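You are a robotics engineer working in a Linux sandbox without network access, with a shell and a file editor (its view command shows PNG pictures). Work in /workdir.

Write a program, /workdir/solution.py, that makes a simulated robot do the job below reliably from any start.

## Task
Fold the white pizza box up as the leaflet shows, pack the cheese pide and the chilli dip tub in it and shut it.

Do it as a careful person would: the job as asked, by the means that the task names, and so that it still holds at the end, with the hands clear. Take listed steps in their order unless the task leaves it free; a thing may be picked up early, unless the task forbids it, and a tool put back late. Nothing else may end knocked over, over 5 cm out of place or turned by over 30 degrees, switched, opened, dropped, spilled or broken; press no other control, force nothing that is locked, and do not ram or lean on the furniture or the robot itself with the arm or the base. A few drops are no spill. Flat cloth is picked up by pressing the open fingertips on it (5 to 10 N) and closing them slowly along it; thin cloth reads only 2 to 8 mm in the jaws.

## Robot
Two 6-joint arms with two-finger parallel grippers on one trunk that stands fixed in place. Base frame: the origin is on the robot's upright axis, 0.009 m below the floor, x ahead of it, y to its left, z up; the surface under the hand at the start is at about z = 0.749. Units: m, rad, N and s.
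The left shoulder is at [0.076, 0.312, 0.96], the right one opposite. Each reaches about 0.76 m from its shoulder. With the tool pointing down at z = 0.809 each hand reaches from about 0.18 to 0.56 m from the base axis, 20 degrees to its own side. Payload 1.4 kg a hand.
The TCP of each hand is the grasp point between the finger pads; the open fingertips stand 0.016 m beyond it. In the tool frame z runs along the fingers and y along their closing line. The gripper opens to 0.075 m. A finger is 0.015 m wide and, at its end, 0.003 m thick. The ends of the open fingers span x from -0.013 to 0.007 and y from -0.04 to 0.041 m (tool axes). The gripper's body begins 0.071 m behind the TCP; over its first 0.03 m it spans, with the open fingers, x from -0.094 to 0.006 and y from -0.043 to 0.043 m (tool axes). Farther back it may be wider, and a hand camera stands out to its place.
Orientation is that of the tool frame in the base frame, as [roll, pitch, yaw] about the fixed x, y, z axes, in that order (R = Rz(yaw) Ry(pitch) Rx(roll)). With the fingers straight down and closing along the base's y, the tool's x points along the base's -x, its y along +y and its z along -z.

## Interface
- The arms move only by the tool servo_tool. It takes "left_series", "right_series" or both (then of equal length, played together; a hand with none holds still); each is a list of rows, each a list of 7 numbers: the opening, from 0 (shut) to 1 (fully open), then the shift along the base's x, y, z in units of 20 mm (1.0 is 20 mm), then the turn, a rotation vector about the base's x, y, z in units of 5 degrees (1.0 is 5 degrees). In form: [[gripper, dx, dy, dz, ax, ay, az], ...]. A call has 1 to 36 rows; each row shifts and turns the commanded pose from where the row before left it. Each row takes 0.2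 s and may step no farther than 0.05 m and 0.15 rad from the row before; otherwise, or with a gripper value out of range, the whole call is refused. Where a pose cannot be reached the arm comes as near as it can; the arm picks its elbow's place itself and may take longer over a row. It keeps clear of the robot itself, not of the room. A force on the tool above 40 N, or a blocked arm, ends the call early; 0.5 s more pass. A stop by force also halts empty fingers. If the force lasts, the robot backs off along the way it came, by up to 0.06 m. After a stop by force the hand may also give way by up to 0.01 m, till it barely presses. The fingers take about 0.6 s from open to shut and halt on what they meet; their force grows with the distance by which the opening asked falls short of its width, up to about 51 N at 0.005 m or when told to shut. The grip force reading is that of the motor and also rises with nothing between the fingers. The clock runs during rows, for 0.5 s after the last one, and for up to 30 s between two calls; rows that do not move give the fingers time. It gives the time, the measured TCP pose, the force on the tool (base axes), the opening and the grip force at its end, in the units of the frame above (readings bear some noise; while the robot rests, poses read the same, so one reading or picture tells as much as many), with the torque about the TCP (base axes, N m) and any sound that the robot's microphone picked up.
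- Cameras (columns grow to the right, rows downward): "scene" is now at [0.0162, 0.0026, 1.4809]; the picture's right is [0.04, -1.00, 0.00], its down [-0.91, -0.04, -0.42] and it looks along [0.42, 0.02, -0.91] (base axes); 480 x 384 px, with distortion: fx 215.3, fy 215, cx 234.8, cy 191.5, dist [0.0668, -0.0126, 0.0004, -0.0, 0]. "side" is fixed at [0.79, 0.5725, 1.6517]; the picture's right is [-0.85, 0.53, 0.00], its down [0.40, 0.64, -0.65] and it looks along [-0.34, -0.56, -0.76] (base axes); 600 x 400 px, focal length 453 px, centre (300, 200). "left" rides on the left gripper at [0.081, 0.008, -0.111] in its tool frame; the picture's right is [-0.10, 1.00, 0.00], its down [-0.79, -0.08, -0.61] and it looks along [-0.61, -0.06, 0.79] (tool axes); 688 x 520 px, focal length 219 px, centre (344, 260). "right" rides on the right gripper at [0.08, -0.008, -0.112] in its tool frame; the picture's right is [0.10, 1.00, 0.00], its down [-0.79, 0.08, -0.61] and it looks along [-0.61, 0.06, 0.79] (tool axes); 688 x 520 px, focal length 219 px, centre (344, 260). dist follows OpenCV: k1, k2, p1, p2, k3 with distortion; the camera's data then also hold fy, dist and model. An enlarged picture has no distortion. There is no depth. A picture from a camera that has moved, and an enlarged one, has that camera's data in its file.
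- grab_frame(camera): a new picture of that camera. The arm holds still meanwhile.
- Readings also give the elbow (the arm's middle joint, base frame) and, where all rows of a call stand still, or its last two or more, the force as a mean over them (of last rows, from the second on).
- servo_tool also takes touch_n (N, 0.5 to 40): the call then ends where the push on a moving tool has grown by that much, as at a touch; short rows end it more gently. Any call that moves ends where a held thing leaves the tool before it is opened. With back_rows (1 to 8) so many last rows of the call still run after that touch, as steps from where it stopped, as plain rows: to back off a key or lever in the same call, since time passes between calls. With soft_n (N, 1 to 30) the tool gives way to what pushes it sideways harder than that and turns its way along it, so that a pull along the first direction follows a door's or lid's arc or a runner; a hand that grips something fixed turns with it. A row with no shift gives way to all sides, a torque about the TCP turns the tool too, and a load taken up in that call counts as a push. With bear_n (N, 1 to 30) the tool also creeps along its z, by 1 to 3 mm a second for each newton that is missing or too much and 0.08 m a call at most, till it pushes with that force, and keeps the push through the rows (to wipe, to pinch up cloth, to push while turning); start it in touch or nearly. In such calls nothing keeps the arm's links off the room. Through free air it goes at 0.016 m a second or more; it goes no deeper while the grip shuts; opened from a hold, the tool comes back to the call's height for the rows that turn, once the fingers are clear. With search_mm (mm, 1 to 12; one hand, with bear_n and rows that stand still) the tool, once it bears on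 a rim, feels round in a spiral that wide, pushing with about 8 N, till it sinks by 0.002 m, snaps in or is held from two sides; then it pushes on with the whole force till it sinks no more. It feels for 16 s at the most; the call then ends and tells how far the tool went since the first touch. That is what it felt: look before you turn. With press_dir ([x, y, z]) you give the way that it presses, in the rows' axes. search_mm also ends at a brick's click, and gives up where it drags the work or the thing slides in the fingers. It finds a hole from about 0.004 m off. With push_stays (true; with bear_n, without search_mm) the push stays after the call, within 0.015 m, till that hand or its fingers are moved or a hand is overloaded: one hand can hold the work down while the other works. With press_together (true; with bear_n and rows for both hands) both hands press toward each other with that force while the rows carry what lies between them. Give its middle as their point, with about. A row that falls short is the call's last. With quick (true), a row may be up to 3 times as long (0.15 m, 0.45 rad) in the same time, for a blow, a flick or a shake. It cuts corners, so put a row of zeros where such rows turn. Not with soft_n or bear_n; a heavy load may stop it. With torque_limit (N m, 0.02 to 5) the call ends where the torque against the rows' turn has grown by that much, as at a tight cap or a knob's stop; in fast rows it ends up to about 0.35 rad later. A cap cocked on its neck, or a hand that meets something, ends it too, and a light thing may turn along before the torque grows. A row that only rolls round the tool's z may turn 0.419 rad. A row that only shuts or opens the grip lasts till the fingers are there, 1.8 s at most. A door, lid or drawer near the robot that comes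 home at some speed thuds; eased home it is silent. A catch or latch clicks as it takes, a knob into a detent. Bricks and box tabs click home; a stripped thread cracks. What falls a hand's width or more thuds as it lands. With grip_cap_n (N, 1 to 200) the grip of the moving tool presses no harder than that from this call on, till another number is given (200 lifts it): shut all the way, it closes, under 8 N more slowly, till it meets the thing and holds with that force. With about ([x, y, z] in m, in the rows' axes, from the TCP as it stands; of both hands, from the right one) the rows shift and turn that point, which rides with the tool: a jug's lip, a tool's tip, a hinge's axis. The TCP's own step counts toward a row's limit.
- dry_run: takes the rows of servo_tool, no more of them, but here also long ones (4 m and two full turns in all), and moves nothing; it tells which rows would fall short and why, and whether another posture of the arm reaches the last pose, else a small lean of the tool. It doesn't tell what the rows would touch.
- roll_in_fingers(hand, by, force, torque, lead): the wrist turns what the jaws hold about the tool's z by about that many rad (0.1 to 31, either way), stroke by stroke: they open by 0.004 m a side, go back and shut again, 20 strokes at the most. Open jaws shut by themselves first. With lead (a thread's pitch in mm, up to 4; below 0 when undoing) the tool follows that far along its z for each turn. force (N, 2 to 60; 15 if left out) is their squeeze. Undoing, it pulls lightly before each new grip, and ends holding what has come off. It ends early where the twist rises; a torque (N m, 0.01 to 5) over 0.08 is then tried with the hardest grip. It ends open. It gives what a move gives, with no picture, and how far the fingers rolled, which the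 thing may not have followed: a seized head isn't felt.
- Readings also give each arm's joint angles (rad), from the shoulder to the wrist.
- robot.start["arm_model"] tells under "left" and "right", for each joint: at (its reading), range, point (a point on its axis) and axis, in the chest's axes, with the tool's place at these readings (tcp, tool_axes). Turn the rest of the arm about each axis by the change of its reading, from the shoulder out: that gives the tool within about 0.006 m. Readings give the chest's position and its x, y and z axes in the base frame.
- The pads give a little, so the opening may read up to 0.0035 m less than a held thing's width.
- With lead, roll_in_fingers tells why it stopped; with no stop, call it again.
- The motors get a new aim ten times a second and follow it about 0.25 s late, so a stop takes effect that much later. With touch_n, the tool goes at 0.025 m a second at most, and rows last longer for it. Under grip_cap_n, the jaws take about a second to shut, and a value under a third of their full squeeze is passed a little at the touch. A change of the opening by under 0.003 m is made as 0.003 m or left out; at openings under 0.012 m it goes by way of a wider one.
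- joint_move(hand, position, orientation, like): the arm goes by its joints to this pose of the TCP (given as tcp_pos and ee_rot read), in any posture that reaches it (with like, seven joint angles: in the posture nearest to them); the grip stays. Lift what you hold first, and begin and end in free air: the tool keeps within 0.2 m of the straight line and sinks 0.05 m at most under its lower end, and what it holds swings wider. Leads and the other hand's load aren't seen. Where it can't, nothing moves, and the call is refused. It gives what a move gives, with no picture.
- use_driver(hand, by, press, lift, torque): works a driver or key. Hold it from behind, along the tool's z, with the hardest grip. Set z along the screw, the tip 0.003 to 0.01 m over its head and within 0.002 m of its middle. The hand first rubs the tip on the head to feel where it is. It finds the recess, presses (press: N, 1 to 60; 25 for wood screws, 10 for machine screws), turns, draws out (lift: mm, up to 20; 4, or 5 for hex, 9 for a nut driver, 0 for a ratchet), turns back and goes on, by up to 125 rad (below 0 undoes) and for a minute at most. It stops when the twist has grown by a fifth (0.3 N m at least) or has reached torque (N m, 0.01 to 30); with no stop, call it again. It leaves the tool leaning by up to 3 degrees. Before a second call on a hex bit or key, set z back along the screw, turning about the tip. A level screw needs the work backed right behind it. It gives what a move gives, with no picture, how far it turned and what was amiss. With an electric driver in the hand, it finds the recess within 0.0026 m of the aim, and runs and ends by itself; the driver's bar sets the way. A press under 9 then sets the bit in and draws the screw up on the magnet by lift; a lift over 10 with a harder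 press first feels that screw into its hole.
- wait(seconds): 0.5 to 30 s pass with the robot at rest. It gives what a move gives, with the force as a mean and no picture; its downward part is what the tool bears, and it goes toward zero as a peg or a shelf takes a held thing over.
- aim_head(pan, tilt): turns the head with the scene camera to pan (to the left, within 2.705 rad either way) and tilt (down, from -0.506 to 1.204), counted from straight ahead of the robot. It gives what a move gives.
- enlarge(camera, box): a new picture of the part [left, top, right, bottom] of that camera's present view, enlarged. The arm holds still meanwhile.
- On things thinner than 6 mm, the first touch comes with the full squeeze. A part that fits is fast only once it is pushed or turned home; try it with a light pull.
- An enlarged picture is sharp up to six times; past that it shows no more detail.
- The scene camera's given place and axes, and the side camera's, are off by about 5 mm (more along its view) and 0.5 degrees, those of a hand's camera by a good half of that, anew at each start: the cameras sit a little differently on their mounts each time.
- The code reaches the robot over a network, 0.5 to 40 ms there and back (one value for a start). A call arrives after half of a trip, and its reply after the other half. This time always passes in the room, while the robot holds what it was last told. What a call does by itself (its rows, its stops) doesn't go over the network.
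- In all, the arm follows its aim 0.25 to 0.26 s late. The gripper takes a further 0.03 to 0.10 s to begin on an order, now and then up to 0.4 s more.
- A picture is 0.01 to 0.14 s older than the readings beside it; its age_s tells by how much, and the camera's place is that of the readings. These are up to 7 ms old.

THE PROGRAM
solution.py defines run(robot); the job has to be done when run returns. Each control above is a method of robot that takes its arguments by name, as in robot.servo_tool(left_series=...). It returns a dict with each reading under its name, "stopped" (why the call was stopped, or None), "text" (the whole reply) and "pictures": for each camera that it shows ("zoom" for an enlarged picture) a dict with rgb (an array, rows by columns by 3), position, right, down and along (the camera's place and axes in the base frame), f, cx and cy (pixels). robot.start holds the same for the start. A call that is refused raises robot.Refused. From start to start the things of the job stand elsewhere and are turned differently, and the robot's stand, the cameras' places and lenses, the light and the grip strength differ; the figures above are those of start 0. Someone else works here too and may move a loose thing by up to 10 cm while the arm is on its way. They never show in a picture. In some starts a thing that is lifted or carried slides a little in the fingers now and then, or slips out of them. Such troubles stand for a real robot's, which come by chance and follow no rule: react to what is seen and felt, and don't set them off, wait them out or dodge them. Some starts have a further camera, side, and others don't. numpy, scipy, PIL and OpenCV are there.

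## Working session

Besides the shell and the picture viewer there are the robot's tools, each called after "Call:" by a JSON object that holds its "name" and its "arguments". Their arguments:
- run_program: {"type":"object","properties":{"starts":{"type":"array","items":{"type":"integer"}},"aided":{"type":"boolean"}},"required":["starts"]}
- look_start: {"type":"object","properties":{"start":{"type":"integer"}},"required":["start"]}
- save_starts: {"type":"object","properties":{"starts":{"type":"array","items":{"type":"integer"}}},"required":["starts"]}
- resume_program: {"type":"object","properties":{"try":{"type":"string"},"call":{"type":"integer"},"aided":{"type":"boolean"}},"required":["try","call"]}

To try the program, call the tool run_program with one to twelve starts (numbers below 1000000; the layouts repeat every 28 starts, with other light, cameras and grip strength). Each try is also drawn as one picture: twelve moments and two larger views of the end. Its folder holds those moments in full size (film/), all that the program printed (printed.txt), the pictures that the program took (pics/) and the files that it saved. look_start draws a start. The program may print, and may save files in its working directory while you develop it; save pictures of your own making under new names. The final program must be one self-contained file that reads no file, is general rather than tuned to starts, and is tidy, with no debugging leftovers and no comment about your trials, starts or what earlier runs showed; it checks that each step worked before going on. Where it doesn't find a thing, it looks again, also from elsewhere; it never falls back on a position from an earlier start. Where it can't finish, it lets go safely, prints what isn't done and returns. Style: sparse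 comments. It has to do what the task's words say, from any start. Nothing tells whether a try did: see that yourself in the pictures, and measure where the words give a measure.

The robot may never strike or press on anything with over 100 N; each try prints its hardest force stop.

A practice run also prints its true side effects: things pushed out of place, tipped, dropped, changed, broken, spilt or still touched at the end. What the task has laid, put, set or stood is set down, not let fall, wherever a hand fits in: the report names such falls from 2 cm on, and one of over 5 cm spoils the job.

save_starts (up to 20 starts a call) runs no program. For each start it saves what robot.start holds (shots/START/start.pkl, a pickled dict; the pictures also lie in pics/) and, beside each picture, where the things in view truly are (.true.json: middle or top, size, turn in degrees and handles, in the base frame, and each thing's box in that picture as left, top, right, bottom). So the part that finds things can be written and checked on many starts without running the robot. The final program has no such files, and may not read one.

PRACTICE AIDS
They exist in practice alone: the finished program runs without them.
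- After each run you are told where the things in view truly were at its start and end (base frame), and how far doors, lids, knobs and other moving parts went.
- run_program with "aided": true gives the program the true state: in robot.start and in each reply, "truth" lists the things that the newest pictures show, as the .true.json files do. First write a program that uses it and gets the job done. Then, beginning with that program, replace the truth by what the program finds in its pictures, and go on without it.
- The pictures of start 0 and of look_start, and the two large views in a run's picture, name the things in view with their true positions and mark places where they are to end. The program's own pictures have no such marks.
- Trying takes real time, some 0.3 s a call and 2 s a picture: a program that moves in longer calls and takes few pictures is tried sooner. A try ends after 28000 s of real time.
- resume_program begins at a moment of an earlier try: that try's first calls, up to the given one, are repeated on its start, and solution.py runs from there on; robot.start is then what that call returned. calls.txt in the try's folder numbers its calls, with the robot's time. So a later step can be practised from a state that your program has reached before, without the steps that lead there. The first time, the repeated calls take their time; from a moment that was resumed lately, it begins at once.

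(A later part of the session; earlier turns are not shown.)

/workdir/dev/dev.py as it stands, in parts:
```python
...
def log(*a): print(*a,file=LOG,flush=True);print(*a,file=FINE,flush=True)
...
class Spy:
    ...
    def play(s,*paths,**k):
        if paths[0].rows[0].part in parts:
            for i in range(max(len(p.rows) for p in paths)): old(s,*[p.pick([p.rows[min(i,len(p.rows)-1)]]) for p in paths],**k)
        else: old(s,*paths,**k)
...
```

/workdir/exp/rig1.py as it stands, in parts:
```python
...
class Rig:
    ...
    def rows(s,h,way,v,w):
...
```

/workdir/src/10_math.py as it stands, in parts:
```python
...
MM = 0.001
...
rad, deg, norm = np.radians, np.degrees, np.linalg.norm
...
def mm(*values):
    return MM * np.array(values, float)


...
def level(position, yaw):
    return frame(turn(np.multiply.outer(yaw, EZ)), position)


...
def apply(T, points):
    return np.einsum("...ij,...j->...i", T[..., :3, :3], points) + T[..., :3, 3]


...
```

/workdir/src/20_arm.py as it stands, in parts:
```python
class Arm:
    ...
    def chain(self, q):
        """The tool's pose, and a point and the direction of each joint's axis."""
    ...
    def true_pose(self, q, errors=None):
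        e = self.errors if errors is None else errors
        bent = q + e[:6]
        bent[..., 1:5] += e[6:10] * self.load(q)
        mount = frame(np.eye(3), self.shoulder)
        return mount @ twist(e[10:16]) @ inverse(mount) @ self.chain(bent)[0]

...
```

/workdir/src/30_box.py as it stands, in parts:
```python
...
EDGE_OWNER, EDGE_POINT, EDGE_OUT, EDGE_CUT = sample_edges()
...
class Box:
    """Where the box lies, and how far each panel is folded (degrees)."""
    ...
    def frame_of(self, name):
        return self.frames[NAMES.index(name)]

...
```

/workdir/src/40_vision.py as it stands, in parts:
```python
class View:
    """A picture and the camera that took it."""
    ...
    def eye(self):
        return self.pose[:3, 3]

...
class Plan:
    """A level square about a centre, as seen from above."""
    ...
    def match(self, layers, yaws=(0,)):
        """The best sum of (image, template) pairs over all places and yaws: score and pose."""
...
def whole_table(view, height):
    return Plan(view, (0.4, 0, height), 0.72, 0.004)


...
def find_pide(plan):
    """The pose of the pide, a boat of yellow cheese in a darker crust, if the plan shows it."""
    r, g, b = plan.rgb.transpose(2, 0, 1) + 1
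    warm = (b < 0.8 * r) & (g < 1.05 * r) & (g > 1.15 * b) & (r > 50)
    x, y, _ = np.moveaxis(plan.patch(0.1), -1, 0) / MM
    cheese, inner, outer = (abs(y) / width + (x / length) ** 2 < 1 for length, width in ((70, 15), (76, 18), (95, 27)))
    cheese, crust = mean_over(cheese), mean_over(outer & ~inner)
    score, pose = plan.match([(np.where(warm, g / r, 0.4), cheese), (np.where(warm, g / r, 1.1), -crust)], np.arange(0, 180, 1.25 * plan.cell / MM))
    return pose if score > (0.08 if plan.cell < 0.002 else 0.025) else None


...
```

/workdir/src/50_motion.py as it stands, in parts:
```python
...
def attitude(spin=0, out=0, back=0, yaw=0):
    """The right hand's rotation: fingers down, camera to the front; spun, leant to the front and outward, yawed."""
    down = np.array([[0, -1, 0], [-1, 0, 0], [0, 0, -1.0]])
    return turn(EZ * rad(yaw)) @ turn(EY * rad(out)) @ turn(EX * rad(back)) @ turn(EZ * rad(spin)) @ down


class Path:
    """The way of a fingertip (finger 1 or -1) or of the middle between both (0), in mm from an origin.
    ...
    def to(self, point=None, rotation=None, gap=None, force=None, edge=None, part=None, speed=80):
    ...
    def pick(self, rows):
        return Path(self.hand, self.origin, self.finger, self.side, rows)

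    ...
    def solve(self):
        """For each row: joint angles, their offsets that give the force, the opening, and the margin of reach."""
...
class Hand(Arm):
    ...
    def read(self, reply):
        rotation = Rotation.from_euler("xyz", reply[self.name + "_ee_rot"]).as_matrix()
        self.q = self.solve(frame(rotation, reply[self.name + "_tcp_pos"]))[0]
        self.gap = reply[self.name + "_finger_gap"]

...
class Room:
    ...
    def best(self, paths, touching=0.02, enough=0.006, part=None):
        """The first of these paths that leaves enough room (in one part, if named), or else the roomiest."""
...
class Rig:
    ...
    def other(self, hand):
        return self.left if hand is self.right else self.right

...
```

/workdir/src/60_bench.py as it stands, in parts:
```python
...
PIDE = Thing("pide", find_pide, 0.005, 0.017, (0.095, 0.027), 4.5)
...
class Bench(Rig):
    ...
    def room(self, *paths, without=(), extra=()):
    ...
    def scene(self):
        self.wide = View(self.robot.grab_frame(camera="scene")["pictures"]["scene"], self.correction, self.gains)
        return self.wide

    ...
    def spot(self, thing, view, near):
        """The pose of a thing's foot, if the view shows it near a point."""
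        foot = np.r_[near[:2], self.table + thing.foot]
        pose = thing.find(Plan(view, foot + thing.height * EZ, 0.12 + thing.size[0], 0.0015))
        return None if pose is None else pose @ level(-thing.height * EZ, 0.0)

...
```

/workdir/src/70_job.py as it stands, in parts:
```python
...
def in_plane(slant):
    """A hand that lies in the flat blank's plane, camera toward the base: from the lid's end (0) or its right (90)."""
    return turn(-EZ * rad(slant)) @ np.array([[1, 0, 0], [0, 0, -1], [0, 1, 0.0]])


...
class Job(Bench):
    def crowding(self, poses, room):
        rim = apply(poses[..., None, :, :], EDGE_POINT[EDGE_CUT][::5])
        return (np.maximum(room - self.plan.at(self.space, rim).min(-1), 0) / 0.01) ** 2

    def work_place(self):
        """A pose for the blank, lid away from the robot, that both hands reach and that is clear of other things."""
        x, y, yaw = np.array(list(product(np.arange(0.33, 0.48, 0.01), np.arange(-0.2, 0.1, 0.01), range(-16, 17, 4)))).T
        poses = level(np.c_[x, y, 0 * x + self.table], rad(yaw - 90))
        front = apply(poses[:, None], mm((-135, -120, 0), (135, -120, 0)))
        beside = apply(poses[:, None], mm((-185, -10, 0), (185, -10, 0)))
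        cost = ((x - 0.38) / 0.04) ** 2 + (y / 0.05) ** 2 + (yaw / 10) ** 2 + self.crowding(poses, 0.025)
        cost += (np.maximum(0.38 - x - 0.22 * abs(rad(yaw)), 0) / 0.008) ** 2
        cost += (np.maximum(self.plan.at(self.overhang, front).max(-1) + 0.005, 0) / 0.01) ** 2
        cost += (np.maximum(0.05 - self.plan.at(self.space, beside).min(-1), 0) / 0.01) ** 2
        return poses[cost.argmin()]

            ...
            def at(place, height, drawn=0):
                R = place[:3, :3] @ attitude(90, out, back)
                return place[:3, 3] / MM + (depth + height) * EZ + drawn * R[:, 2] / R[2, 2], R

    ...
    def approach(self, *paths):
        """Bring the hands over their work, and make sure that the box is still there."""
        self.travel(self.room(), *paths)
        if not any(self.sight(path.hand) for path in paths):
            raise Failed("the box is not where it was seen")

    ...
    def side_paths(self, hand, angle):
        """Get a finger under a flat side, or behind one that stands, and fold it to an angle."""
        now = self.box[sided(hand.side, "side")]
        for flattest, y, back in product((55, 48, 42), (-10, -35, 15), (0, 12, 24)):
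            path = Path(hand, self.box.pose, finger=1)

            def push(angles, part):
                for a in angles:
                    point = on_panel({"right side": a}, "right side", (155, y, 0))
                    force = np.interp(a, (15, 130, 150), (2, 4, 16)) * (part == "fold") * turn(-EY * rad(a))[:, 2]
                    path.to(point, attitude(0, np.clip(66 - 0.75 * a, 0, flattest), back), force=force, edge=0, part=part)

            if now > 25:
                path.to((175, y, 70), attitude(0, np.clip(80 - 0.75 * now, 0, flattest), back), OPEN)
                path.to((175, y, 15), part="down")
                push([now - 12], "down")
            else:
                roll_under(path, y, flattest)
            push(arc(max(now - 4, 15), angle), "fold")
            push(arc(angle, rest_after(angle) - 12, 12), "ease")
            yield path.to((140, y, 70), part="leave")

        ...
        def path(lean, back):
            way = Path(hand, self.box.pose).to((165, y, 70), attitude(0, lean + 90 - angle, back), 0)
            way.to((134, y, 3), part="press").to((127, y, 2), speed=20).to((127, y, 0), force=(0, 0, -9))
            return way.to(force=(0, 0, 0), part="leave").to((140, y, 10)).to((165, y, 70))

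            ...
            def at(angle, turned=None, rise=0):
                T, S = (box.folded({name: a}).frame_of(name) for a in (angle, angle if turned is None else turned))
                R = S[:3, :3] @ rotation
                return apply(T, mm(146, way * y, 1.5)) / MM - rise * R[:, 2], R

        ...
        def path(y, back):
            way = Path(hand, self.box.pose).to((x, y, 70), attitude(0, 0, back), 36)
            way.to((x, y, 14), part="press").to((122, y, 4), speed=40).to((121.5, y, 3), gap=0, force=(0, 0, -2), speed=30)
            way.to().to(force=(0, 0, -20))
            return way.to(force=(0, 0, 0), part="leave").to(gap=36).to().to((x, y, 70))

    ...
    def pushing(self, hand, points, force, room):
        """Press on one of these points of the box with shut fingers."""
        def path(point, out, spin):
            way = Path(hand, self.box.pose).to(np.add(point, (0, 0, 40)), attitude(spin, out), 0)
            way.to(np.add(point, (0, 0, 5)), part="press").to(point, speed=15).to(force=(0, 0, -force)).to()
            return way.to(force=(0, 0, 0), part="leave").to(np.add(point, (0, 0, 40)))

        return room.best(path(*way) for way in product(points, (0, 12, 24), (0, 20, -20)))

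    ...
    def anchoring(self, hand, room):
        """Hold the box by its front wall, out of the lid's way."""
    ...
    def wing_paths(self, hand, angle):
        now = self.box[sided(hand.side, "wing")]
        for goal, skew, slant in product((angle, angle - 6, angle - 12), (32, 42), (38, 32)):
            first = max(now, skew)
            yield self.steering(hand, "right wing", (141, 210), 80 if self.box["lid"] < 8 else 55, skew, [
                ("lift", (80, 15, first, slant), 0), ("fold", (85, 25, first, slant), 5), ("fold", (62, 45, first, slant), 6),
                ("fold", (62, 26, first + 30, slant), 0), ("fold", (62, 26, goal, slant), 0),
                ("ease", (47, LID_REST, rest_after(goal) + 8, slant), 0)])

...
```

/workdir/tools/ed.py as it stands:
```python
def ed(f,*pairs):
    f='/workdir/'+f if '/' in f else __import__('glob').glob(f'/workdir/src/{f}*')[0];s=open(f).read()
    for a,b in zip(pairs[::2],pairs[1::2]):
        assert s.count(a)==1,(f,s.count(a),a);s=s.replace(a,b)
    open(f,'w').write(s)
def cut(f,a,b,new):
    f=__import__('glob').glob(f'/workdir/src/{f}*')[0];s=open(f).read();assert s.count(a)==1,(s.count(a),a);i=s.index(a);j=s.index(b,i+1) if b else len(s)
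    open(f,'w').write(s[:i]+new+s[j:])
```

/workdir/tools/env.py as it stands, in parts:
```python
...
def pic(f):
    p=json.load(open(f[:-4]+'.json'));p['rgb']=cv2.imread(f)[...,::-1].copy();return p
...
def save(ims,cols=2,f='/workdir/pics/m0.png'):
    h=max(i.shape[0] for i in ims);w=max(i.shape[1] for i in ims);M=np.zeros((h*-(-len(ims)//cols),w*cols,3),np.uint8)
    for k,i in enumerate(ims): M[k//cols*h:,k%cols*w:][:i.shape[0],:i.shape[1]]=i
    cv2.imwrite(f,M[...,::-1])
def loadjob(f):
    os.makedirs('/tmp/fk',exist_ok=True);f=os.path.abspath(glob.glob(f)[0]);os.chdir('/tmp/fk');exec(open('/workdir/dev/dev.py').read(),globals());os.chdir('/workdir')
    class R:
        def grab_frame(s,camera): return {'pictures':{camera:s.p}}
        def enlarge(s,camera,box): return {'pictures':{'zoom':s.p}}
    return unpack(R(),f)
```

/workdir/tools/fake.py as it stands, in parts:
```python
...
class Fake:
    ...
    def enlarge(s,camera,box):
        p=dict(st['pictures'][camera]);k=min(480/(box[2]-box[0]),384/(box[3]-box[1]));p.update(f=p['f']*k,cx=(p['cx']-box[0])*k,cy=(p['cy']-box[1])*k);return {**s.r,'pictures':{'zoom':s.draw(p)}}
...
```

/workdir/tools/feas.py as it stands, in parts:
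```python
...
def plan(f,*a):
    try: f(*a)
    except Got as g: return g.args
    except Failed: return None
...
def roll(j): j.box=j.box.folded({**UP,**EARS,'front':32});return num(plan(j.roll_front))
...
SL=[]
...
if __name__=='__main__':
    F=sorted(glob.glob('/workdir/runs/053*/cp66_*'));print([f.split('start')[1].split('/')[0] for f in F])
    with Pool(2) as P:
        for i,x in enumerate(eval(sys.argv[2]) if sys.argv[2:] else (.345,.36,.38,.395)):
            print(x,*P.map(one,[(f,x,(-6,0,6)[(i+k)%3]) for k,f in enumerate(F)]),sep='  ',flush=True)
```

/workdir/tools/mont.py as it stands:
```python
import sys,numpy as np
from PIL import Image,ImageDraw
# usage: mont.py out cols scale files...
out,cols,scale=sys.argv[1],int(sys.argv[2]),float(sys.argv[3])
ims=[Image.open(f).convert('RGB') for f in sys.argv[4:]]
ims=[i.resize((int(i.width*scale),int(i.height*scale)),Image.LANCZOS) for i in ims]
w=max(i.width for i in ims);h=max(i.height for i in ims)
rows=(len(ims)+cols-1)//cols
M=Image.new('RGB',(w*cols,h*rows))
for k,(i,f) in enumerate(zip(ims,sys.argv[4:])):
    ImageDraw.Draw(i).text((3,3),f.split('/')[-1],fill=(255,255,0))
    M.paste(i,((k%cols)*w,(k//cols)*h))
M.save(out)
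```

```bash
cd /workdir && grep -n '== CP' runs/071_start7/log.txt | tail -10 | cut -c1-70; tools/seg 071_7 'move the box' 'fold the flap t' 'leave|sight|grip' | sed -E 's/front=.*inner=[0-9/?]* //; s/[RL][SFB]=[0-9/?]* ?//g' | cut -c1-135 | head -75
```

```text
182:== CP 286 roll the front wall over the ears t 593 real 742
191:== CP 297 fold the back t 625 real 787
201:== CP 308 move the box within reach t 645 real 805
211:== CP 319 fold the back t 682 real 846
237:== CP 347 fold the right wing t 780 real 997
263:== CP 375 fold the left wing t 879 real 1150
289:== CP 406 fold the flap t 980 real 1281
299:== CP 417 move the box within reach t 1001 real 1299
312:== CP 434 pack the pide t 1030 real 1330
325:== CP 451 pack the tub t 1058 real 1356
== CP 308 move the box within reach t 645 real 805
 plan left 7 #18
 plan right 7 #27
 l.fold (144 61 117) e(1 -5 0) F(-2 0 -2) back=90 lid=8 LW=5
 l.ease (146 183 66) e(4 -2 4) F(-1 0 -1) back=45 lid=1 LW=2
 look 319 308/362 [373. 3.] -89 [-5. -3.] back=46/45 
== CP 319 fold the back t 682 real 846
 plan right 13 #4
 plan left 8 #0
 r.lift (145 60 136) e(7 1 -2) F(-1 1 -1) g3 lid=7 RW=27 box+[2 2 0 1 0]
 r.fold (89 74 134) e(-9 -9 -1) F(1 2 -1) g3 back=65 lid=22 RW=132
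 r.ease (112 123 130) e(-4 0 1) F(0 1 -1) back=45 lid=11 RW=80 box+[-2 -1 0 -1 0]
 look 333 292/360 [379. 4.] -89 [-4. -3.] back=40/45 lid=17/11 RW=80/80 
AGAIN fold the right wing
 plan right 6 #8
 plan left 8 #0
 r.lift (122 59 140) e(0 11 3) F(1 -4 3) g3 front=90 back=73 box+[-2 -1 1 0 1]
 r.fold (96 77 135) e(-3 -5 0) F(0 1 -1) g3 back=64 lid=20 RW=136
 r.ease (115 122 131) e(-3 0 2) F(0 0 -1) back=46 lid=15 RW=82
 look 347 316/358 [379. 4.] -89 [-7. -3.] back=43/46 lid=17/15 RW=81/82 
== CP 347 fold the right wing t 780 real 997
 plan left 12 #0
 plan right 5 #0
 l.lift (146 63 137) e(9 4 -1) F(-1 0 0) g7 lid=18
 l.fold (102 78 133) e(5 -7 -2) F(-1 1 1) g7 back=62 lid=21 LW=127
 l.ease (117 122 132) e(2 0 3) F(0 0 -1) back=46 lid=15 LW=76 box+[0 2 0 1 0]
 look 361 323/359 [380. 6.] -88 [-6. -3.] back=43/46 lid=17/15 RW=81/82 
AGAIN fold the left wing
 plan left 18 #4
 plan right 6 #0
 l.lift (126 56 143) e(3 8 6) F(0 -1 1) g3 box+[-3 1 1 2 1]
 l.fold (106 80 139) e(9 -4 4) F(-1 1 -3) g2 back=65 lid=18 flap=-3 LW=143 box+[ 0 2 -1 1 -1]
 l.ease (118 122 131) e(2 0 2) F(0 0 -1) back=46 lid=12 LW=85
 look 375 293/357 [382. 9.] -86 [-4. -3.] back=42/46 lid=17/12 RW=81/82 
== CP 375 fold the left wing t 879 real 1150
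 plan left 30 #4
 plan right 8 #0
 l.lift (28 172 175) e(3 7 13) F(-1 1 -2) g7 flap=34
 l.fold (23 214 117) e(-2 5 24) F(0 5 2) g8 back=22 lid=11 flap=95 box+[ 7 -2 1 -2 1]
 l.ease (25 188 146) e(0 3 6) F(0 0 0) back=32 lid=15 flap=57
 look 391 240/291 [391. 9.] -87 [-4. -3.] back=32/34 lid=17/15 flap=60/56 RW=81/82 
AGAIN fold the flap
 plan left 33 #0
 plan right 8 #0
 l.lift (30 166 161) e(5 2 -1) F(0 0 0) g2 back=42 flap=61
 l.fold (25 212 114) e(0 3 21) F(1 4 2) g2 back=23 lid=13 flap=126 box+[15 -3 4 -2 3]
 l.ease (27 185 140) e(2 1 1) F(0 0 0) back=33 lid=15 flap=76 box+[-2 1 -2 1 -1]
 look 406 250/291 [402. 6.] -87 [-6. -3.] back=31/35 lid=17/14 flap=72/75 RW=81/82 
== CP 406 fold the flap t 980 real 1281
== CP 417 move the box within reach t 1001 real 1299
 look 418 239/293 [375. 1.] -89 [-5. -3.] back=31/35 lid=17/14 flap=72/75 RW=81/82 
 found pide [486. 367.] 45 [-10. -5.] 45.0 0
 plan left 7 #4
 found pide [489. 367.] 45 [-7. -5.] 45.0 0
 l.lift (481 368 760) e(-5 1 -10) F(0 0 3) g48 
 l.carry (369 12 832) e(-2 3 -3) F(0 0 1) g48 
 l.lower (370 10 755) e(-1 2 2) F(0 0 -1) g48 
 look 432 234/293 [375. 1.] -89 [-5. -3.] back=31/35 lid=17/14 flap=72/75 RW=81/82 
 found pide [366. 10.] 84 [-11. -5.] -96.0 0
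== CP 434 pack the pide t 1030 real 1330
 look 435 239/293 [375. 1.] -89 [-5. -3.] back=31/35 lid=17/14 flap=72/75 RW=81/82 
 found tub [ 316. -306.] 0 [-6. -3.] 89.0 0
 plan right 4 #14
 found tub [ 314. -305.] 0 [-8. -1.] 89.0 0
 r.lift (317 -306 770) e(1 0 -2) F(0 0 1) g48 
 r.carry (402 -67 845) e(2 2 1) F(0 0 -1) g48 
 r.lower (403 -67 765) e(3 3 5) F(0 0 -2) g48 
 look 449 237/293 [376. 0.] -89 [-4. -3.] back=31/35 lid=17/14 flap=72/75 RW=81/82 
 found tub [404. -68.] 0 [-5. -3.] 110.0 0
== CP 451 pack the tub t 1058 real 1356
 plan right 21 #1
 plan left 13 #1
 r.fold (38 9 126) e(-7 27 16) F(-1 -3 -6) lid=42 box+[2 2 0 2 0]
 l.tuck (56 -77 38) e(6 -9 -1) F(0 0 0) g10 r.tuck (39 3 116) e(-6 27 15) F(-1 -3 -5) back=90 flap=120 box+[-13 -6 0 -7 0]
ERROR Failed('the right hand is held up') [('shut', 1682), ('play', 818)]
```

```bash
cd /workdir && python3 tools/mont.py pics/m0.png 3 0.85 $(ls runs/071_start12/pics/*scene.png | tail -1) $(ls runs/071_start11/pics/*scene.png | tail -1) $(ls runs/071_start11/pics/*zoom.png | tail -2 | head -1)
```

```text
(no output)
```

View /workdir/pics/m0.png

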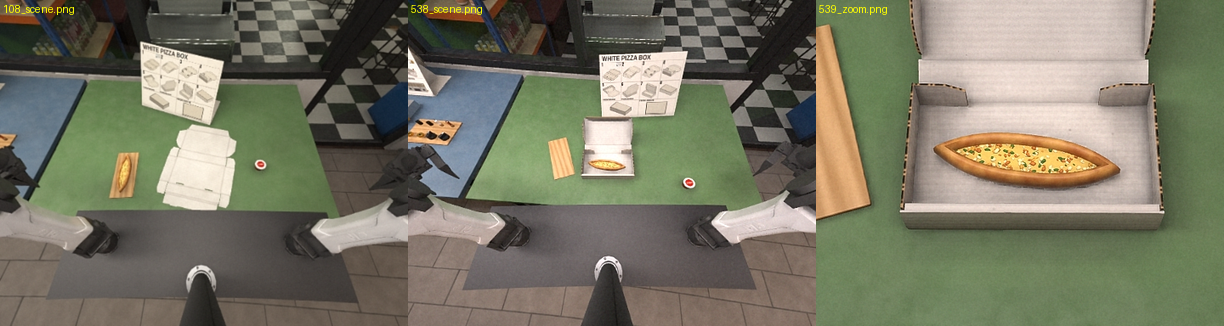

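```bash
cd /workdir && cat > /tmp/t5.py <<'E'
exec(open('/workdir/tools/feas.py').read().split('def one(')[0])
def one(a):
    x,y,yaw,step=a;j=loadjob('/workdir/runs/071_start12/cp88*');globals()['log']=lambda *a:SL.append(a[2]) if 'plan' in a[0] else None;globals()['why']=lambda *a:0
    j.approach=ap;j.box=Box(level([x,y,j.table],rad(yaw-90)));return step+':'+globals()[step](j)
if __name__=='__main__':
  for f in sorted(glob.glob('/workdir/runs/071*/cp66*')+glob.glob('/workdir/runs/053*/cp66*')):
    j=loadjob(f);L=[l for l in open(os.path.dirname(f)+'/log.txt') if 'found tub' in l][0]
    D=[np.mean([apply(h.true_pose(s[0]),h.KNUCKLE)-apply(h.chain(s[0])[0],h.KNUCKLE) for s in h.sightings],0)*1000 for h in j.hands]
    print(f.split('/')[-2],L.split('[')[2].split(']')[0],D[0].round(),D[1].round(),[(h.errors[10:13]*1000).round() for h in j.hands])
  j=loadjob('/workdir/runs/071_start12/cp88*')
  with Pool(2) as P:
    for x,y,yaw in ((.338,.011,-13),(.35,0,-8),(.35,-.05,-4),(.36,-.08,-8)):
        rim=apply(level([x,y,j.table],rad(yaw-90)),EDGE_POINT[EDGE_CUT]);print(x,y,yaw,round(j.plan.at(j.space,rim).min(),3),*P.map(one,[(x,y,yaw,s) for s in ('side','ears','front','roll','back')]),flush=True)
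E
export OMP_NUM_THREADS=1; python3 /tmp/t5.py
```

```text
053_start14  4. -3. [-13.  -4.  11.] [10. -2.  3.] [array([-14.,  -3.,   3.]), array([14.,  5.,  2.])]
053_start16 6. 3. [ 21.  17. -10.] [-1.  2. -4.] [array([25.,  8., -8.]), array([ 0.,  2., -5.])]
053_start20 -2.  2. [-11.   3.  -5.] [-2.  4. -9.] [array([-13.,  -2.,  -8.]), array([  4.,   5., -12.])]
053_start21 12. -6. [18. -6. -5.] [ 3. -8.  2.] [array([25., -8., -4.]), array([ 4., -4., -2.])]
053_start22 -1. 11. [-3.  7. -5.] [ 6.  3. -6.] [array([ 0.,  4., -6.]), array([14.,  5., -7.])]
053_start3 -7.  5. [-13.   4.  13.] [ 4. -7.  9.] [array([-11.,   4.,  10.]), array([5., 4., 7.])]
053_start4 -1. -1. [3. 3. 1.] [5. 2. 1.] [array([ 7.,  1., -1.]), array([14.,  3., -1.])]
053_start9 1. 1. [ 8. -3. -3.] [12. -8. -4.] [array([17., -0., -3.]), array([16., -0., -3.])]
071_start10 -5. -2. [ -3. -11.   5.] [  2. -10.   3.] [array([ 5., -5.,  2.]), array([ 4., -2.,  4.])]
071_start11 -6. -4. [-13.  -3.   8.] [-6. -1.  6.] [array([-10.,  -5.,   7.]), array([ 1., -2.,  4.])]
071_start12 -22.  -7. [-11.  -4.  -8.] [-18.  -9.  -9.] [array([-5., -5., -8.]), array([-14.,  -4., -10.])]
071_start15 -8.  8. [-8.  4. -1.] [-8.  1.  1.] [array([-4.,  1., -2.]), array([-6.,  4., -0.])]
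071_start17 -2.  0. [-6. -8.  3.] [-0.  1.  2.] [array([ 0., -9.,  1.]), array([4., 0., 0.])]
071_start18 -2. -2. [0. 1. 1.] [  9. -11.  -3.] [array([ 2., -0., -1.]), array([12., -3., -4.])]
071_start23  0. -2. [ 0. -1. -8.] [ 18. -10. -14.] [array([  5.,  -1., -10.]), array([ 26.,  -4., -13.])]
071_start24 -5. -8. [-9. -8. 10.] [-10.  -7.  10.] [array([-7., -7.,  9.]), array([-6., -6.,  7.])]
071_start5 -2. -6. [ 2. -5. -5.] [-4. -3. -4.] [array([ 6., -7., -5.]), array([ 1., -3., -6.])]
071_start6 -2.  3. [6. 9. 4.] [-2. -0.  8.] [array([10.,  4.,  2.]), array([-0.,  3.,  6.])]
071_start7 -7. -3. [-0. -4.  5.] [ -5. -10.   8.] [array([ 7., -5.,  3.]), array([-3., -4.,  5.])]
071_start8 2. 3. [-2. -5. -6.] [ 9.  3. -9.] [array([ 3., -4., -9.]), array([ 17.,   4., -11.])]
0.338 0.011 -13 0.016 side:X,0/0s6 ears:2112 front:4s6 roll:X back:6s5
0.35 0 -8 0.004 side:6/0s6,0/0s8 ears:2112 front:0s4 roll:2/0s3 back:6s4
0.35 -0.05 -4 -0.004 side:18/0s6,0/0s6 ears:2111 front:0s11 roll:2/0s5 back:32s9
0.36 -0.08 -8 -0.018 side:20/0s10,0/1s5 ears:1211 front:5s7 roll:2/0s5 back:12s2
```

```bash
cd /workdir && cat > /tmp/t6.py <<'E'
exec(open('/workdir/tools/env.py').read())
old=Plan.match
def m(s,*a):
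    r=old(s,*a);print('%.3f@(%d,%d)'%(r[0],*(r[1][:2,3]*1000)),end=' ');return r
Plan.match=m
for d in sorted(glob.glob('/workdir/runs/071*'))+['/workdir/runs/068_start20']:
    if '12' in d[-2:]: continue
    j=loadjob(d+'/cp66*' if '071' in d else '/workdir/runs/053_start20/cp395*');print('\n'+d[-7:],end=' ')
    S=sorted(glob.glob(d+'/pics/*scene.png'));S=S[-4:-2] if d[-2:] not in('11','20') else S[-3:]
    for f in S:
        v=View(pic(f),j.correction,j.gains);g=find_pide(whole_table(v,j.table+.022));n=int(os.path.basename(f)[:3])
        j.spot(PIDE,View(pic(d+'/pics/%03d_zoom.png'%(n+1)),j.correction,j.gains),g[:3,3]);print('|',end=' ')
E
python3 /tmp/t6.py
```

```text
start10 0.145@(368,496) 0.165@(371,494) | 0.077@(364,4) 0.154@(365,2) | 
start11 0.123@(364,4) 0.193@(394,205) | 0.124@(364,4) 0.193@(394,205) | 0.121@(368,8) 0.185@(404,207) | 
start15 0.101@(392,288) 0.139@(390,289) | 0.072@(364,4) 0.152@(365,7) | 
start17 0.190@(548,332) 0.156@(551,330) | 0.139@(372,4) 0.161@(373,4) | 
start18 0.139@(504,440) 0.151@(507,441) | 0.151@(364,8) 0.165@(364,6) | 
start23 0.117@(484,368) 0.140@(488,371) | 0.114@(364,4) 0.151@(364,4) | 
start24 0.197@(448,388) 0.207@(451,388) | 0.153@(372,12) 0.191@(372,7) | 
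_start5 0.192@(32,-704) 0.024@(-95,-534) | 0.169@(36,-704) 0.024@(-91,-534) | 
_start6 0.141@(368,344) 0.169@(366,347) | 0.082@(372,8) 0.153@(372,6) | 
_start7 0.100@(484,364) 0.133@(485,367) | 0.077@(364,8) 0.140@(365,9) | 
_start8 0.090@(516,280) 0.151@(519,281) | 0.052@(368,4) 0.144@(368,4) | 
start20 0.102@(264,680) -0.078@(73,479) | 0.102@(264,680) -0.078@(73,479) | 0.113@(264,680) -0.078@(73,479) | 
```

```bash
cd /workdir && for d in runs/053* runs/071*; do echo -n "${d##*start}: $(grep -m1 ' goal' $d/log.txt | sed 's/miss.*//; s/goal//') |"; done; echo; cat > /tmp/t5.py <<'E'
exec(open('/workdir/tools/feas.py').read().split('def one(')[0])
j=loadjob('/workdir/runs/071_start12/cp88*');log=print;w0=why;why=lambda r,t:w0(r,t,18)
j.approach=ap;SL=[0,0];print(roll(j))
v=j.wide;P=Plan(v,(.45,0,j.table),.3,.001);im=(P.rgb-8).clip(0,255).astype(np.uint8);im[abs(j.plan.at(j.space,P.points))<.0045]=(255,0,0);save([np.ascontiguousarray((P.rgb-8).clip(0,255).astype(np.uint8)[::-1,::-1]),im[::-1,::-1]])
E
python3 /tmp/t5.py
```

```text
14:    [0.38 0.  ] -89.99999999999999  |16:    [0.38 0.  ] -89.99999999999999  |20:    [0.38 0.  ] -89.99999999999999  |21:    [ 0.38 -0.02] -89.99999999999999  |22:    [0.38 0.  ] -89.99999999999999  |3:    [ 0.35 -0.01] -82.0  |4:    [0.36 0.  ] -94.0  |9:    [0.38 0.  ] -89.99999999999999  |10:    [0.38 0.  ] -89.99999999999999  |11:    [ 0.37 -0.07] -94.0  |12:    [0.34 0.01] -102.0  |15:    [ 0.4  -0.04] -94.0  |17:    [0.38 0.  ] -89.99999999999999  |18:    [0.38 0.  ] -89.99999999999999  |23:    [0.38 0.  ] -89.99999999999999  |24:    [0.38 0.  ] -89.99999999999999  |5:    [0.38 0.  ] -89.99999999999999  |6:    [0.38 0.  ] -89.99999999999999  |7:    [0.38 0.  ] -89.99999999999999  |8:    [0.38 0.  ] -89.99999999999999  |
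    plan left 17 #4
    plan right 6 #0
  why 0 right arm -34 leave h250
  why 1 right arm -47 leave h250
  why 2 right arm -22 leave h250
  why 3 right plate -3 leave h139 arm -9 leave h99
  why 4 right plate -8 leave h139 arm -20 leave h99
  why 5 right arm -6 press h61
  why 6 right plate -16 leave h139 arm 1 leave h24
  why 7 right plate -22 leave h139 arm -3 leave h24
  why 8 right plate -0 leave h139 arm 2 leave h16
  why 9 right plate 2 leave h139 arm -21 leave h250
  why 10 right plate 3 leave h139 arm -36 leave h250
  why 11 right arm -10 leave h99
  why 12 right plate -5 leave h139
  why 13 right plate -10 leave h139 arm -8 leave h99
  why 14 right
  why 15 right plate -17 leave h139
  why 16 right plate -25 leave h139
  why 17 right plate -2 leave h139
  why 18 right plate 1 leave h139 arm -7 leave h250
  why 19 right plate 1 leave h139 arm -22 leave h250
  why 20 right arm 3 leave h99
  why 21 right plate -6 leave h139
  why 22 right plate -12 leave h139
  why 23 right plate 3 leave h139
  why 24 right plate -19 leave h139
  why 25 right plate -28 leave h139
  why 26 right plate -4 leave h139
X
```

View /workdir/pics/m0.png

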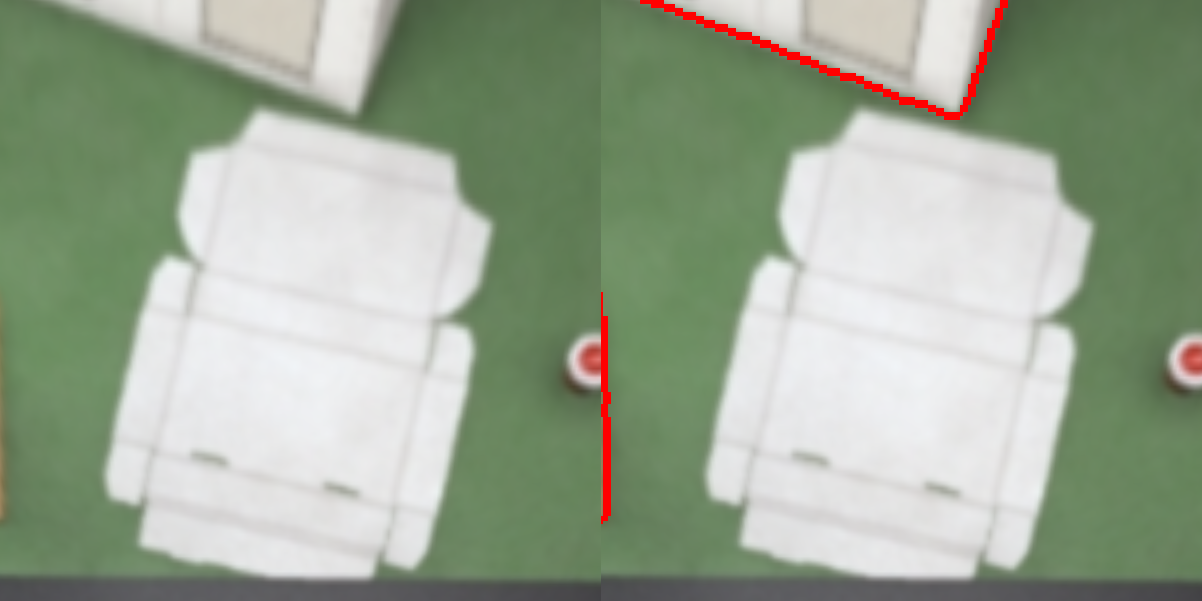

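```bash
cd /workdir && python3 - <<'E'
exec(open('tools/ed.py').read())
ed('70','product((55, 48, 42), (-10, -35, 15), (0, 12, 24))','product((55, 48, 42), (-10, -35, 15, 35, 52), (0, 12, 24))',
 'for way in product(points, (0, 12, 24), (0, 20, -20)))','for way in product(points, (0, 12, 24, 34), (0, 20, -20, 45, 70)))',
 'self.crowding(poses, 0.025)','self.crowding(poses, 0.022)')
ed('40','''    score, pose = plan.match([(np.where(warm, g / r, 0.4), cheese), (np.where(warm, g / r, 1.1), -crust)], np.arange(0, 180, 1.25 * plan.cell / MM))
    return pose if score > (0.08 if plan.cell < 0.002 else 0.025) else None''','''    layers = [(warm * (g / r - 0.4), cheese), (warm * (1.1 - g / r), crust)]
    score, pose = plan.match(layers, np.arange(0, 180, 1.25 * plan.cell / MM))
    return pose if score - 0.7 > (0.08 if plan.cell < 0.002 else 0.02) else None''')
ed('tools/feas.py','''    F=sorted(glob.glob('/workdir/runs/053*/cp66_*'));''','''    Y=eval(sys.argv[3]) if sys.argv[3:] else (-6,0,6);F=sorted(glob.glob('/workdir/runs/071*/cp66_*'));''','(-6,0,6)[(i+k)%3]','Y[(i+k)%len(Y)]')
E
export OMP_NUM_THREADS=1; python3 /tmp/t6.py 2>&1 | grep -E 'start(11|5|8|20)'; for s in side ears front roll back; do echo $s; python3 tools/feas.py $s .34,.35 12,-12 | tail -2; done
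```

```text
start11 0.822@(364,4) 0.859@(367,7) | 0.823@(364,4) 0.859@(367,7) | 0.820@(368,8) 0.862@(368,5) | 
_start5 0.892@(456,396) 0.000@(241,181) | 0.845@(364,0) 0.000@(149,-214) | 
_start8 0.790@(516,280) 0.850@(519,281) | 0.752@(368,4) 0.844@(368,4) | 
start20 0.705@(668,376) Traceback (most recent call last):
side
0.34  0/0s6,12/0s11  9/0s6,0/0s6  0/0s7,9/0s10  9/0s6,0/0s6  0/0s6,9/0s11  12/0s7,0/3s3  0/0s7,12/0s7  9/0s6,0/0s6  0/0s7,12/0s11  9/0s7,0/0s6  0/0s6,9/0s11  12/0s7,0/3s0
0.35  9/0s6,0/0s8  0/0s6,6/0s8  6/0s6,0/0s6  0/0s6,9/0s10  9/0s6,0/0s7  0/0s7,9/0s10  9/0s6,0/3s4  0/0s6,9/0s10  9/0s6,0/0s6  0/0s6,9/0s10  9/0s6,0/0s7  0/0s7,9/0s11
ears
0.34  2221  2112  1221  2112  2221  X122  2221  2112  2221  2122  1221  X122
0.35  2112  1221  2112  2221  2112  1221  2112  1221  2112  1221  2112  2221
front
0.34  1s2  9s8  8s15  0s5  1s5  4s8  5s6  9s10  1s6  4s7  1s3  4s8
0.35  0s3  4s6  0s3  4s3  0s3  5s8  9s2  4s2  4s9  1s4  0s7  5s3
roll
0.34  X  X  4/0s6  X  X  X  X  X  X  X  X  X
0.35  X  3/0s3  2/0s1  3/0s-1  X  4/0s6  X  3/0s0  X  X  X  X
back
0.34  33s9  12s3  7s3  32s6  33s8  32s9  9s3  12s4  33s6  14s5  7s2  32s8
0.35  6s4  13s6  6s5  13s7  6s2  15s4  12s3  31s9  6s2  7s4  6s4  15s7
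```

```bash
cd /workdir && for d in runs/071*; do echo -n "${d##*start}: "; sed -n '/move the box/,/fold the flap t/p' $d/log.txt | grep -E '\.(fold|ease) ' | tail -n +3 | sed -E 's/.*([lr])\.fold.*F\([^)]*\)( g[0-9]+)?.* (RW|LW|flap)=([0-9]{2,3}).*/ \3\2 \4/; s/.*\.ease.* (RW|LW|flap)=([0-9]{2,3}).*/>\2/' | tr -d '\n' | cut -c1-200; echo; done
```

```text
10:  RW g2 145>86 LW g2 149>89 flap g2 128>76     r.fold (49 -21 105) e(4 -3 -5) F(-1 -1 -3)  lid=60 box+[2 2 0 1 0]

11:  RW g2 145>86 LW g2 142>85 flap g2 128>76

12: 
15:  RW g2 149>89 LW g2 150>89 flap g2 128>76     r.fold (48 -22 107) e(3 -4 -2) F(-1 -1 -2)  lid=60 box+[1 2 0 1 0]

17:  RW g2 149>89 LW g2 149>89 flap g2 128>76     r.fold (46 -24 104) e(1 -6 -6) F(0 -1 -2)  lid=62 RB=90 box+[2 2 1 1 0]

18:  RW g2 149>89 LW g2 149>89 flap g2 127>76     r.fold (47 -25 104) e(2 -7 -5) F(0 0 -1)  lid=61

23:  RW g2 148>88 LW g2 144>86 flap g2 127>75     r.fold (48 -25 106) e(3 -7 -3) F(0 -1 -2)  lid=60

24:  RW g2 142>85 LW g7 125>75 LW g4 132>77 LW g3 140>84 flap g2 128>77 LW 87

5:  RW g2 147>88 LW g2 149>89 flap g2 129>78     r.fold (50 -22 104) e(5 -4 -6) F(-1 -1 -2)  lid=60 RB=90

6:  RW g2 148>88 LW g2 148>88 flap g2 128>77     r.fold (50 -24 107) e(5 -6 -3) F(-2 -1 -3)  lid=60

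7:  RW g3 132>80 RW g3 136>82 LW g7 127>76 LW g2 143>85 flap g8 95>57 flap g2 126>76     r.fold (38 9 126) e(-7 27 16) F(-1 -3 -6)  lid=42 RB=91 box+[2 2 0 2 0] LW 83

8:  RW g2 149>89 LW g2 149>89 flap g2 129>77     r.fold (45 -25 105) e(0 -7 -5) F(1 -1 -1)  lid=61 box+[2 2 0 2 0]
```

```bash
cd /workdir && for s in 7 24 15 11; do echo "-- $s"; sed -n '/move the box/,/fold the left wing t/p' runs/071_start$s/log.txt | sed -n '/fold the back t/,$p' | grep -E 'sight|\.(down|grip|lift|fold) ' | grep -v 'grip (.. -' | sed -E 's/ [lr]\.press.*F\([^)]*\)//; s/box\+.*//; s/F\([^)]*\)//; s/ +/ /g; s/[lr]\.[a-z]+ \([^)]*\)//' | tr -d '\n' | sed 's/ sight/\n/g'; echo; done; cat > /tmp/t5.py <<'E'
exec(open('/workdir/tools/feas.py').read().split('def one(')[0])
for s,yaw in ((10,12),(11,-12),(6,12)):
    j=loadjob(f'/workdir/runs/071_start{s}/cp66*');log=print;w0=why;why=lambda r,t:w0(r,t,5)
    j.places={};j.clutter=np.zeros((1,3));j.box=Box(level([.342,0,j.table],rad(yaw-90)))
    j.approach=ap;SL=[0,0];print(roll(j))
E
python3 /tmp/t5.py
```

```text
-- 7

 left 265 263 3.8  e(1 -1 2) g31   e(2 2 -5) g11 back=50  e(7 1 -2) g3 lid=7 RW=27   e(-9 -9 -1) g3 back=65 lid=22 RW=132
 left 259 261 4.2  e(-2 -2 4) g31   e(-2 -2 1) g3   e(0 11 3) g3 front=90 back=73   e(-3 -5 0) g3 back=64 lid=20 RW=136
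 right 259 263 3.1  e(2 -1 4)   e(4 0 -3) g7 back=48 LW=12  e(9 4 -1) g7 lid=18  e(5 -7 -2) g7 back=62 lid=21 LW=127
 right 258 263 2.4  e(3 -2 3) g31   e(0 0 3) g2   e(3 8 6) g3   e(9 -4 4) g2 back=65 lid=18 flap=-3 LW=143   e(1 2 4)   e(0 1 0) g48   e(-5 1 -10) g48   e(5 0 2)   e(3 0 0) g48   e(1 0 -2) g48 
 left 200 196 2.1  e(3 -3 1) r.down (85 180 47) e(0 2 -2) F(-1 2 0)   e(-7 27 16) lid=42 RB=91 
 right 79 218 24.8
 left 36 184 26.3
 left 196 197 2.8  e(1 0 2) g34 r.down (84 161 84) e(-1 0 1) F(0 0 1) back=46 lid=20 flap=75   e(-13 30 13) back=91 lid=42 LW=83
-- 24

 left 257 262 3.3  e(-2 0 4)   e(1 1 -4) g12 back=51   e(1 6 3) g3 back=84 lid=7 RW=30   e(-6 -6 1) g2 back=68 lid=18 flap=-6 RW=142 
 right 278 283 4.6  e(0 3 5)   e(2 0 -3) g7 back=48 LW=14  e(6 4 -2) g7 front=90 lid=15  e(2 -5 -3) g7 back=66 lid=18 LW=125
 right 278 282 4.2  e(-1 -2 1) g31   e(-2 0 -1) g3   e(1 7 1) g3   e(-3 -5 -1) g4 back=65 lid=18 LW=132 
 right 274 278 3.9  e(-2 0 2)   e(-3 1 0) g2   e(-1 12 4) g2 lid=11  e(-2 -1 1) g3 back=65 lid=18 LW=140   e(2 -1 2)   e(1 -1 0) g47   e(-2 -1 -10) g47   e(1 1 -2)   e(1 1 -3) g46   e(-3 2 -5) g46 
 left 199 219 0.4  e(-1 1 1) r.down (86 177 49) e(1 0 -2) F(-1 1 0)   e(2 0 -6) lid=60 RW=88 LW=87 
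-- 15

 left 278 277 2.9  e(1 -2 3)   e(2 1 -4) g8 back=50 RW=10  e(7 -3 -3) g3 lid=7 RW=31  e(-9 -7 -2) g2 back=67 lid=19 flap=-12 RW=149
 right 291 296 2.7  e(0 2 3)   e(1 2 -3) g12 LW=4  e(3 3 -2) g3 lid=17 LW=29   e(-2 -3 -3) g2 back=65 lid=22 flap=-16 LW=150  e(2 0 0)   e(1 -1 -1) g48   e(-3 -1 -7) g48   e(0 1 3)   e(2 -1 2) g48   e(-2 0 -6) g48 
 left 246 245 1.2  e(-1 0 -1) r.down (86 177 43) e(1 -3 -3) F(-1 1 0)   e(3 -4 -2) lid=60 
-- 11

 left 249 249 2.6  e(2 0 3)   e(4 1 -4) g8 back=50 RW=6  e(9 6 1) g4 back=84 lid=7 RW=26  e(-7 -7 -1) g2 back=64 lid=22 flap=-4 RW=145
 right 269 275 2.9  e(2 0 5) g47   e(6 1 -4) g11 back=48 LW=7  e(10 7 -2) g8 lid=15 LW=14   e(-7 -8 -3) g2 back=65 lid=22 flap=-8 LW=142   e(0 1 3)   e(-2 1 1) g48   e(-5 1 -7) g48   e(1 1 3)   e(0 1 0) g50   e(-3 5 -9) g50   e(2 0 4)   e(0 2 1) g49   e(-3 5 -9) g49   e(1 2 3)   e(0 2 1) g50   e(-3 6 -9) g51   e(1 2 4)   e(1 3 1) g50   e(-3 6 -9) g50 
    plan right 10 #5
    plan left 6 #0
  why 0 left arm -36 leave h250
  why 13 left plate 2 leave h139 arm -24 leave h76
  why 26 left plate 4 leave h139 arm -8 leave h99
  why 39 left arm -4 leave h76
  why 52 left
X
    plan left 13 #2
    plan right 6 #0
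  why 0 right arm -33 leave h250
  why 13 right arm -24 leave h76
  why 26 right arm -8 leave h99
  why 39 right arm -4 leave h76
  why 52 right
X
    plan right 8 #5
    plan left 6 #0
  why 0 left arm -36 leave h250
  why 13 left plate 2 leave h139 arm -24 leave h76
  why 26 left plate 2 leave h139 arm -8 leave h99
  why 39 left arm -4 leave h76
  why 52 left
X
```

```bash
cd /workdir && python3 - <<'E'
exec(open('tools/ed.py').read())
ed('70','''        def path(point, out, spin):
            way = Path(hand, self.box.pose).to(np.add(point, (0, 0, 40)), attitude(spin, out), 0)''','''        def path(back, point, out, spin):
            way = Path(hand, self.box.pose).to(np.add(point, (0, 0, 40)), attitude(spin, out, back), 0)''',
 'for way in product(points, (0, 12, 24, 34), (0, 20, -20, 45, 70)))','for way in product((0, -10, -20), points, (0, 12, 24, 34), (0, 20, -20, 45)))')
E
export OMP_NUM_THREADS=1; python3 tools/feas.py roll .335,.345 12,-12 | tail -2; cat > /tmp/t7.py <<'E'
exec(open('/workdir/tools/env.py').read())
J=[loadjob(f) for f in sorted(glob.glob('/workdir/runs/071*/cp66*')+glob.glob('/workdir/runs/053*/cp66*'))]
for goal in (152,160):
 print('goal',goal,'slants 14..50')
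 for back,lid in ((55,22),(62,26),(68,30),(75,33),(80,40)):
  out=[]
  for slant in (14,20,26,32,38,44,50):
    M=[]
    for j in J:
      for h in j.hands:
        b=Box(level([.378,0,j.table],rad(-90)));T=Box(np.eye(4),{'back':back,'lid':lid,'right wing':goal}).frame_of('right wing')
        q,_,_,m=Path(h,b.pose).to(apply(T,mm(141,210,1.5))/MM,T[:3,:3]@in_plane(slant),0).solve()
        k=np.minimum(q[0]-h.limits[:,0],h.limits[:,1]-q[0]);M.append((m[0],k.argmin()+1 if k.min()<m[0]+1e-6 else 0))
    M.sort();out.append('%5.2f/%5.2f j%d'%(M[0][0],M[20][0],M[0][1]))
  print(back,lid,*out,sep='  ')
E
python3 /tmp/t7.py
```

```text
0.335  35/0s6  2/0s6  5/0s6  34/0s6  35/0s6  34/0s6  29/0s6  4/0s6  23/0s6  22/0s6  5/0s6  28/0s6
0.345  4/0s6  3/0s6  2/0s6  4/0s6  4/0s6  5/0s6  4/0s6  3/0s6  4/0s6  5/0s6  4/0s6  35/0s6
goal 152 slants 14..50
55  22  -0.53/-0.29 j0  -0.51/-0.29 j0  -0.50/-0.30 j0  -0.49/-0.31 j0  -0.49/-0.32 j0  -0.49/-0.34 j0  -0.50/-0.37 j0
62  26   0.09/ 0.25 j4   0.08/ 0.24 j4   0.07/ 0.22 j4   0.04/ 0.19 j4   0.01/ 0.15 j4  -0.04/ 0.10 j4  -0.11/ 0.03 j4
68  30   0.34/ 0.45 j6   0.29/ 0.40 j6   0.24/ 0.34 j6   0.18/ 0.28 j6   0.11/ 0.20 j6   0.03/ 0.11 j6  -0.07/ 0.01 j6
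75  33   0.29/ 0.39 j6   0.23/ 0.33 j6   0.16/ 0.26 j6   0.08/ 0.17 j6  -0.01/ 0.08 j6  -0.12/-0.04 j6  -0.27/-0.18 j6
80  40   0.23/ 0.33 j6   0.16/ 0.24 j6   0.07/ 0.15 j6  -0.05/ 0.04 j6  -0.20/-0.10 j6  -0.38/-0.27 j6  -0.59/-0.48 j6
goal 160 slants 14..50
55  22  -0.61/-0.35 j0  -0.65/-0.39 j0  -0.70/-0.43 j0  -0.74/-0.48 j0  -0.79/-0.53 j0  -0.85/-0.59 j0  -0.91/-0.65 j0
62  26   0.03/ 0.20 j4  -0.02/ 0.15 j4  -0.07/ 0.10 j4  -0.13/ 0.04 j4  -0.22/-0.04 j4  -0.36/-0.13 j4  -0.52/-0.26 j4
68  30   0.20/ 0.31 j6   0.14/ 0.25 j6   0.08/ 0.19 j6   0.01/ 0.12 j6  -0.06/ 0.04 j6  -0.15/-0.06 j6  -0.25/-0.17 j6
75  33   0.14/ 0.25 j6   0.07/ 0.18 j6  -0.00/ 0.10 j6  -0.08/ 0.01 j6  -0.18/-0.10 j6  -0.30/-0.22 j6  -0.43/-0.36 j6
80  40   0.08/ 0.17 j6  -0.01/ 0.08 j6  -0.10/-0.02 j6  -0.22/-0.14 j6  -0.37/-0.28 j6  -0.54/-0.45 j6  -0.73/-0.64 j6
```

```bash
cd /workdir && python3 - <<'E'
exec(open('tools/ed.py').read())
ed('70','''        for goal, skew, slant in product((angle, angle - 6, angle - 12), (32, 42), (38, 32)):''','''        ends = ((62, 26, 38), (66, 28, 36), (66, 28, 30), (66, 28, 24))
        for goal, skew, (back, lid, slant) in product((angle, angle - 6, angle - 12), (32, 42), ends):''',
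'''("fold", (62, 26, first + 30, slant), 0), ("fold", (62, 26, goal, slant), 0),''','''("fold", (back, lid, first + 30, slant), 0), ("fold", (back, lid, goal, slant), 0),''')
E
export OMP_NUM_THREADS=1; python3 tools/feas.py wing .365,.38 3,-3 | tail -2; tools/build <<'E'
FROM='071_start7/cp347'
def script(job,resumed):
    self=job
    work = self.room(without=["back"]).best(self.wing_paths(self.left,152), touching=0.03)
    hold = self.anchoring(self.other(work.hand), self.room(work))
    self.approach(hold, work)
    self.play(work["down"], hold["press"])
    self.play(hold["grip"], grip_cap_n=40)
    def z(): self.robot.enlarge(camera='left',box=[240,130,460,300]);log('grip',self.robot.r['left_finger_force'],self.robot.r['left_finger_gap'])
    z()
    self.play(work["grip"], grip_cap_n=9);z()
    self.play(work["lift"]);z()
    last=work.pick(work["lift"].rows[-1:])
    self.play(last.pick(last.rows).to().to().to(), grip_cap_n=45);z()
    self.play(last.pick(last.rows).to().to().to(), grip_cap_n=200);z()
    self.play(last.pick(last.rows).to(gap=12).to().to(gap=0).to().to());z()
E
```

```text
0.365  1/0s5,0/0s5  1/1s5,0/8s8  0/8s8,0/0s5  1/0s5,1/0s5  1/0s5,0/0s5  0/0s5,1/0s5  1/0s5,1/1s5  0/8s8,1/0s5  1/0s5,0/0s5  1/0s5,1/0s5  1/0s5,0/0s5  1/0s5,1/0s5
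0.38  1/1s5,1/0s5  0/16s6,0/8s8  0/8s8,0/8s7  0/16s8,0/8s8  1/1s5,0/8s8  1/0s5,0/0s5  0/0s5,0/8s8  X,0/8s8  1/1s5,1/0s5  1/0s5,0/0s5  0/8s8,1/0s5  1/0s5,0/0s5
```

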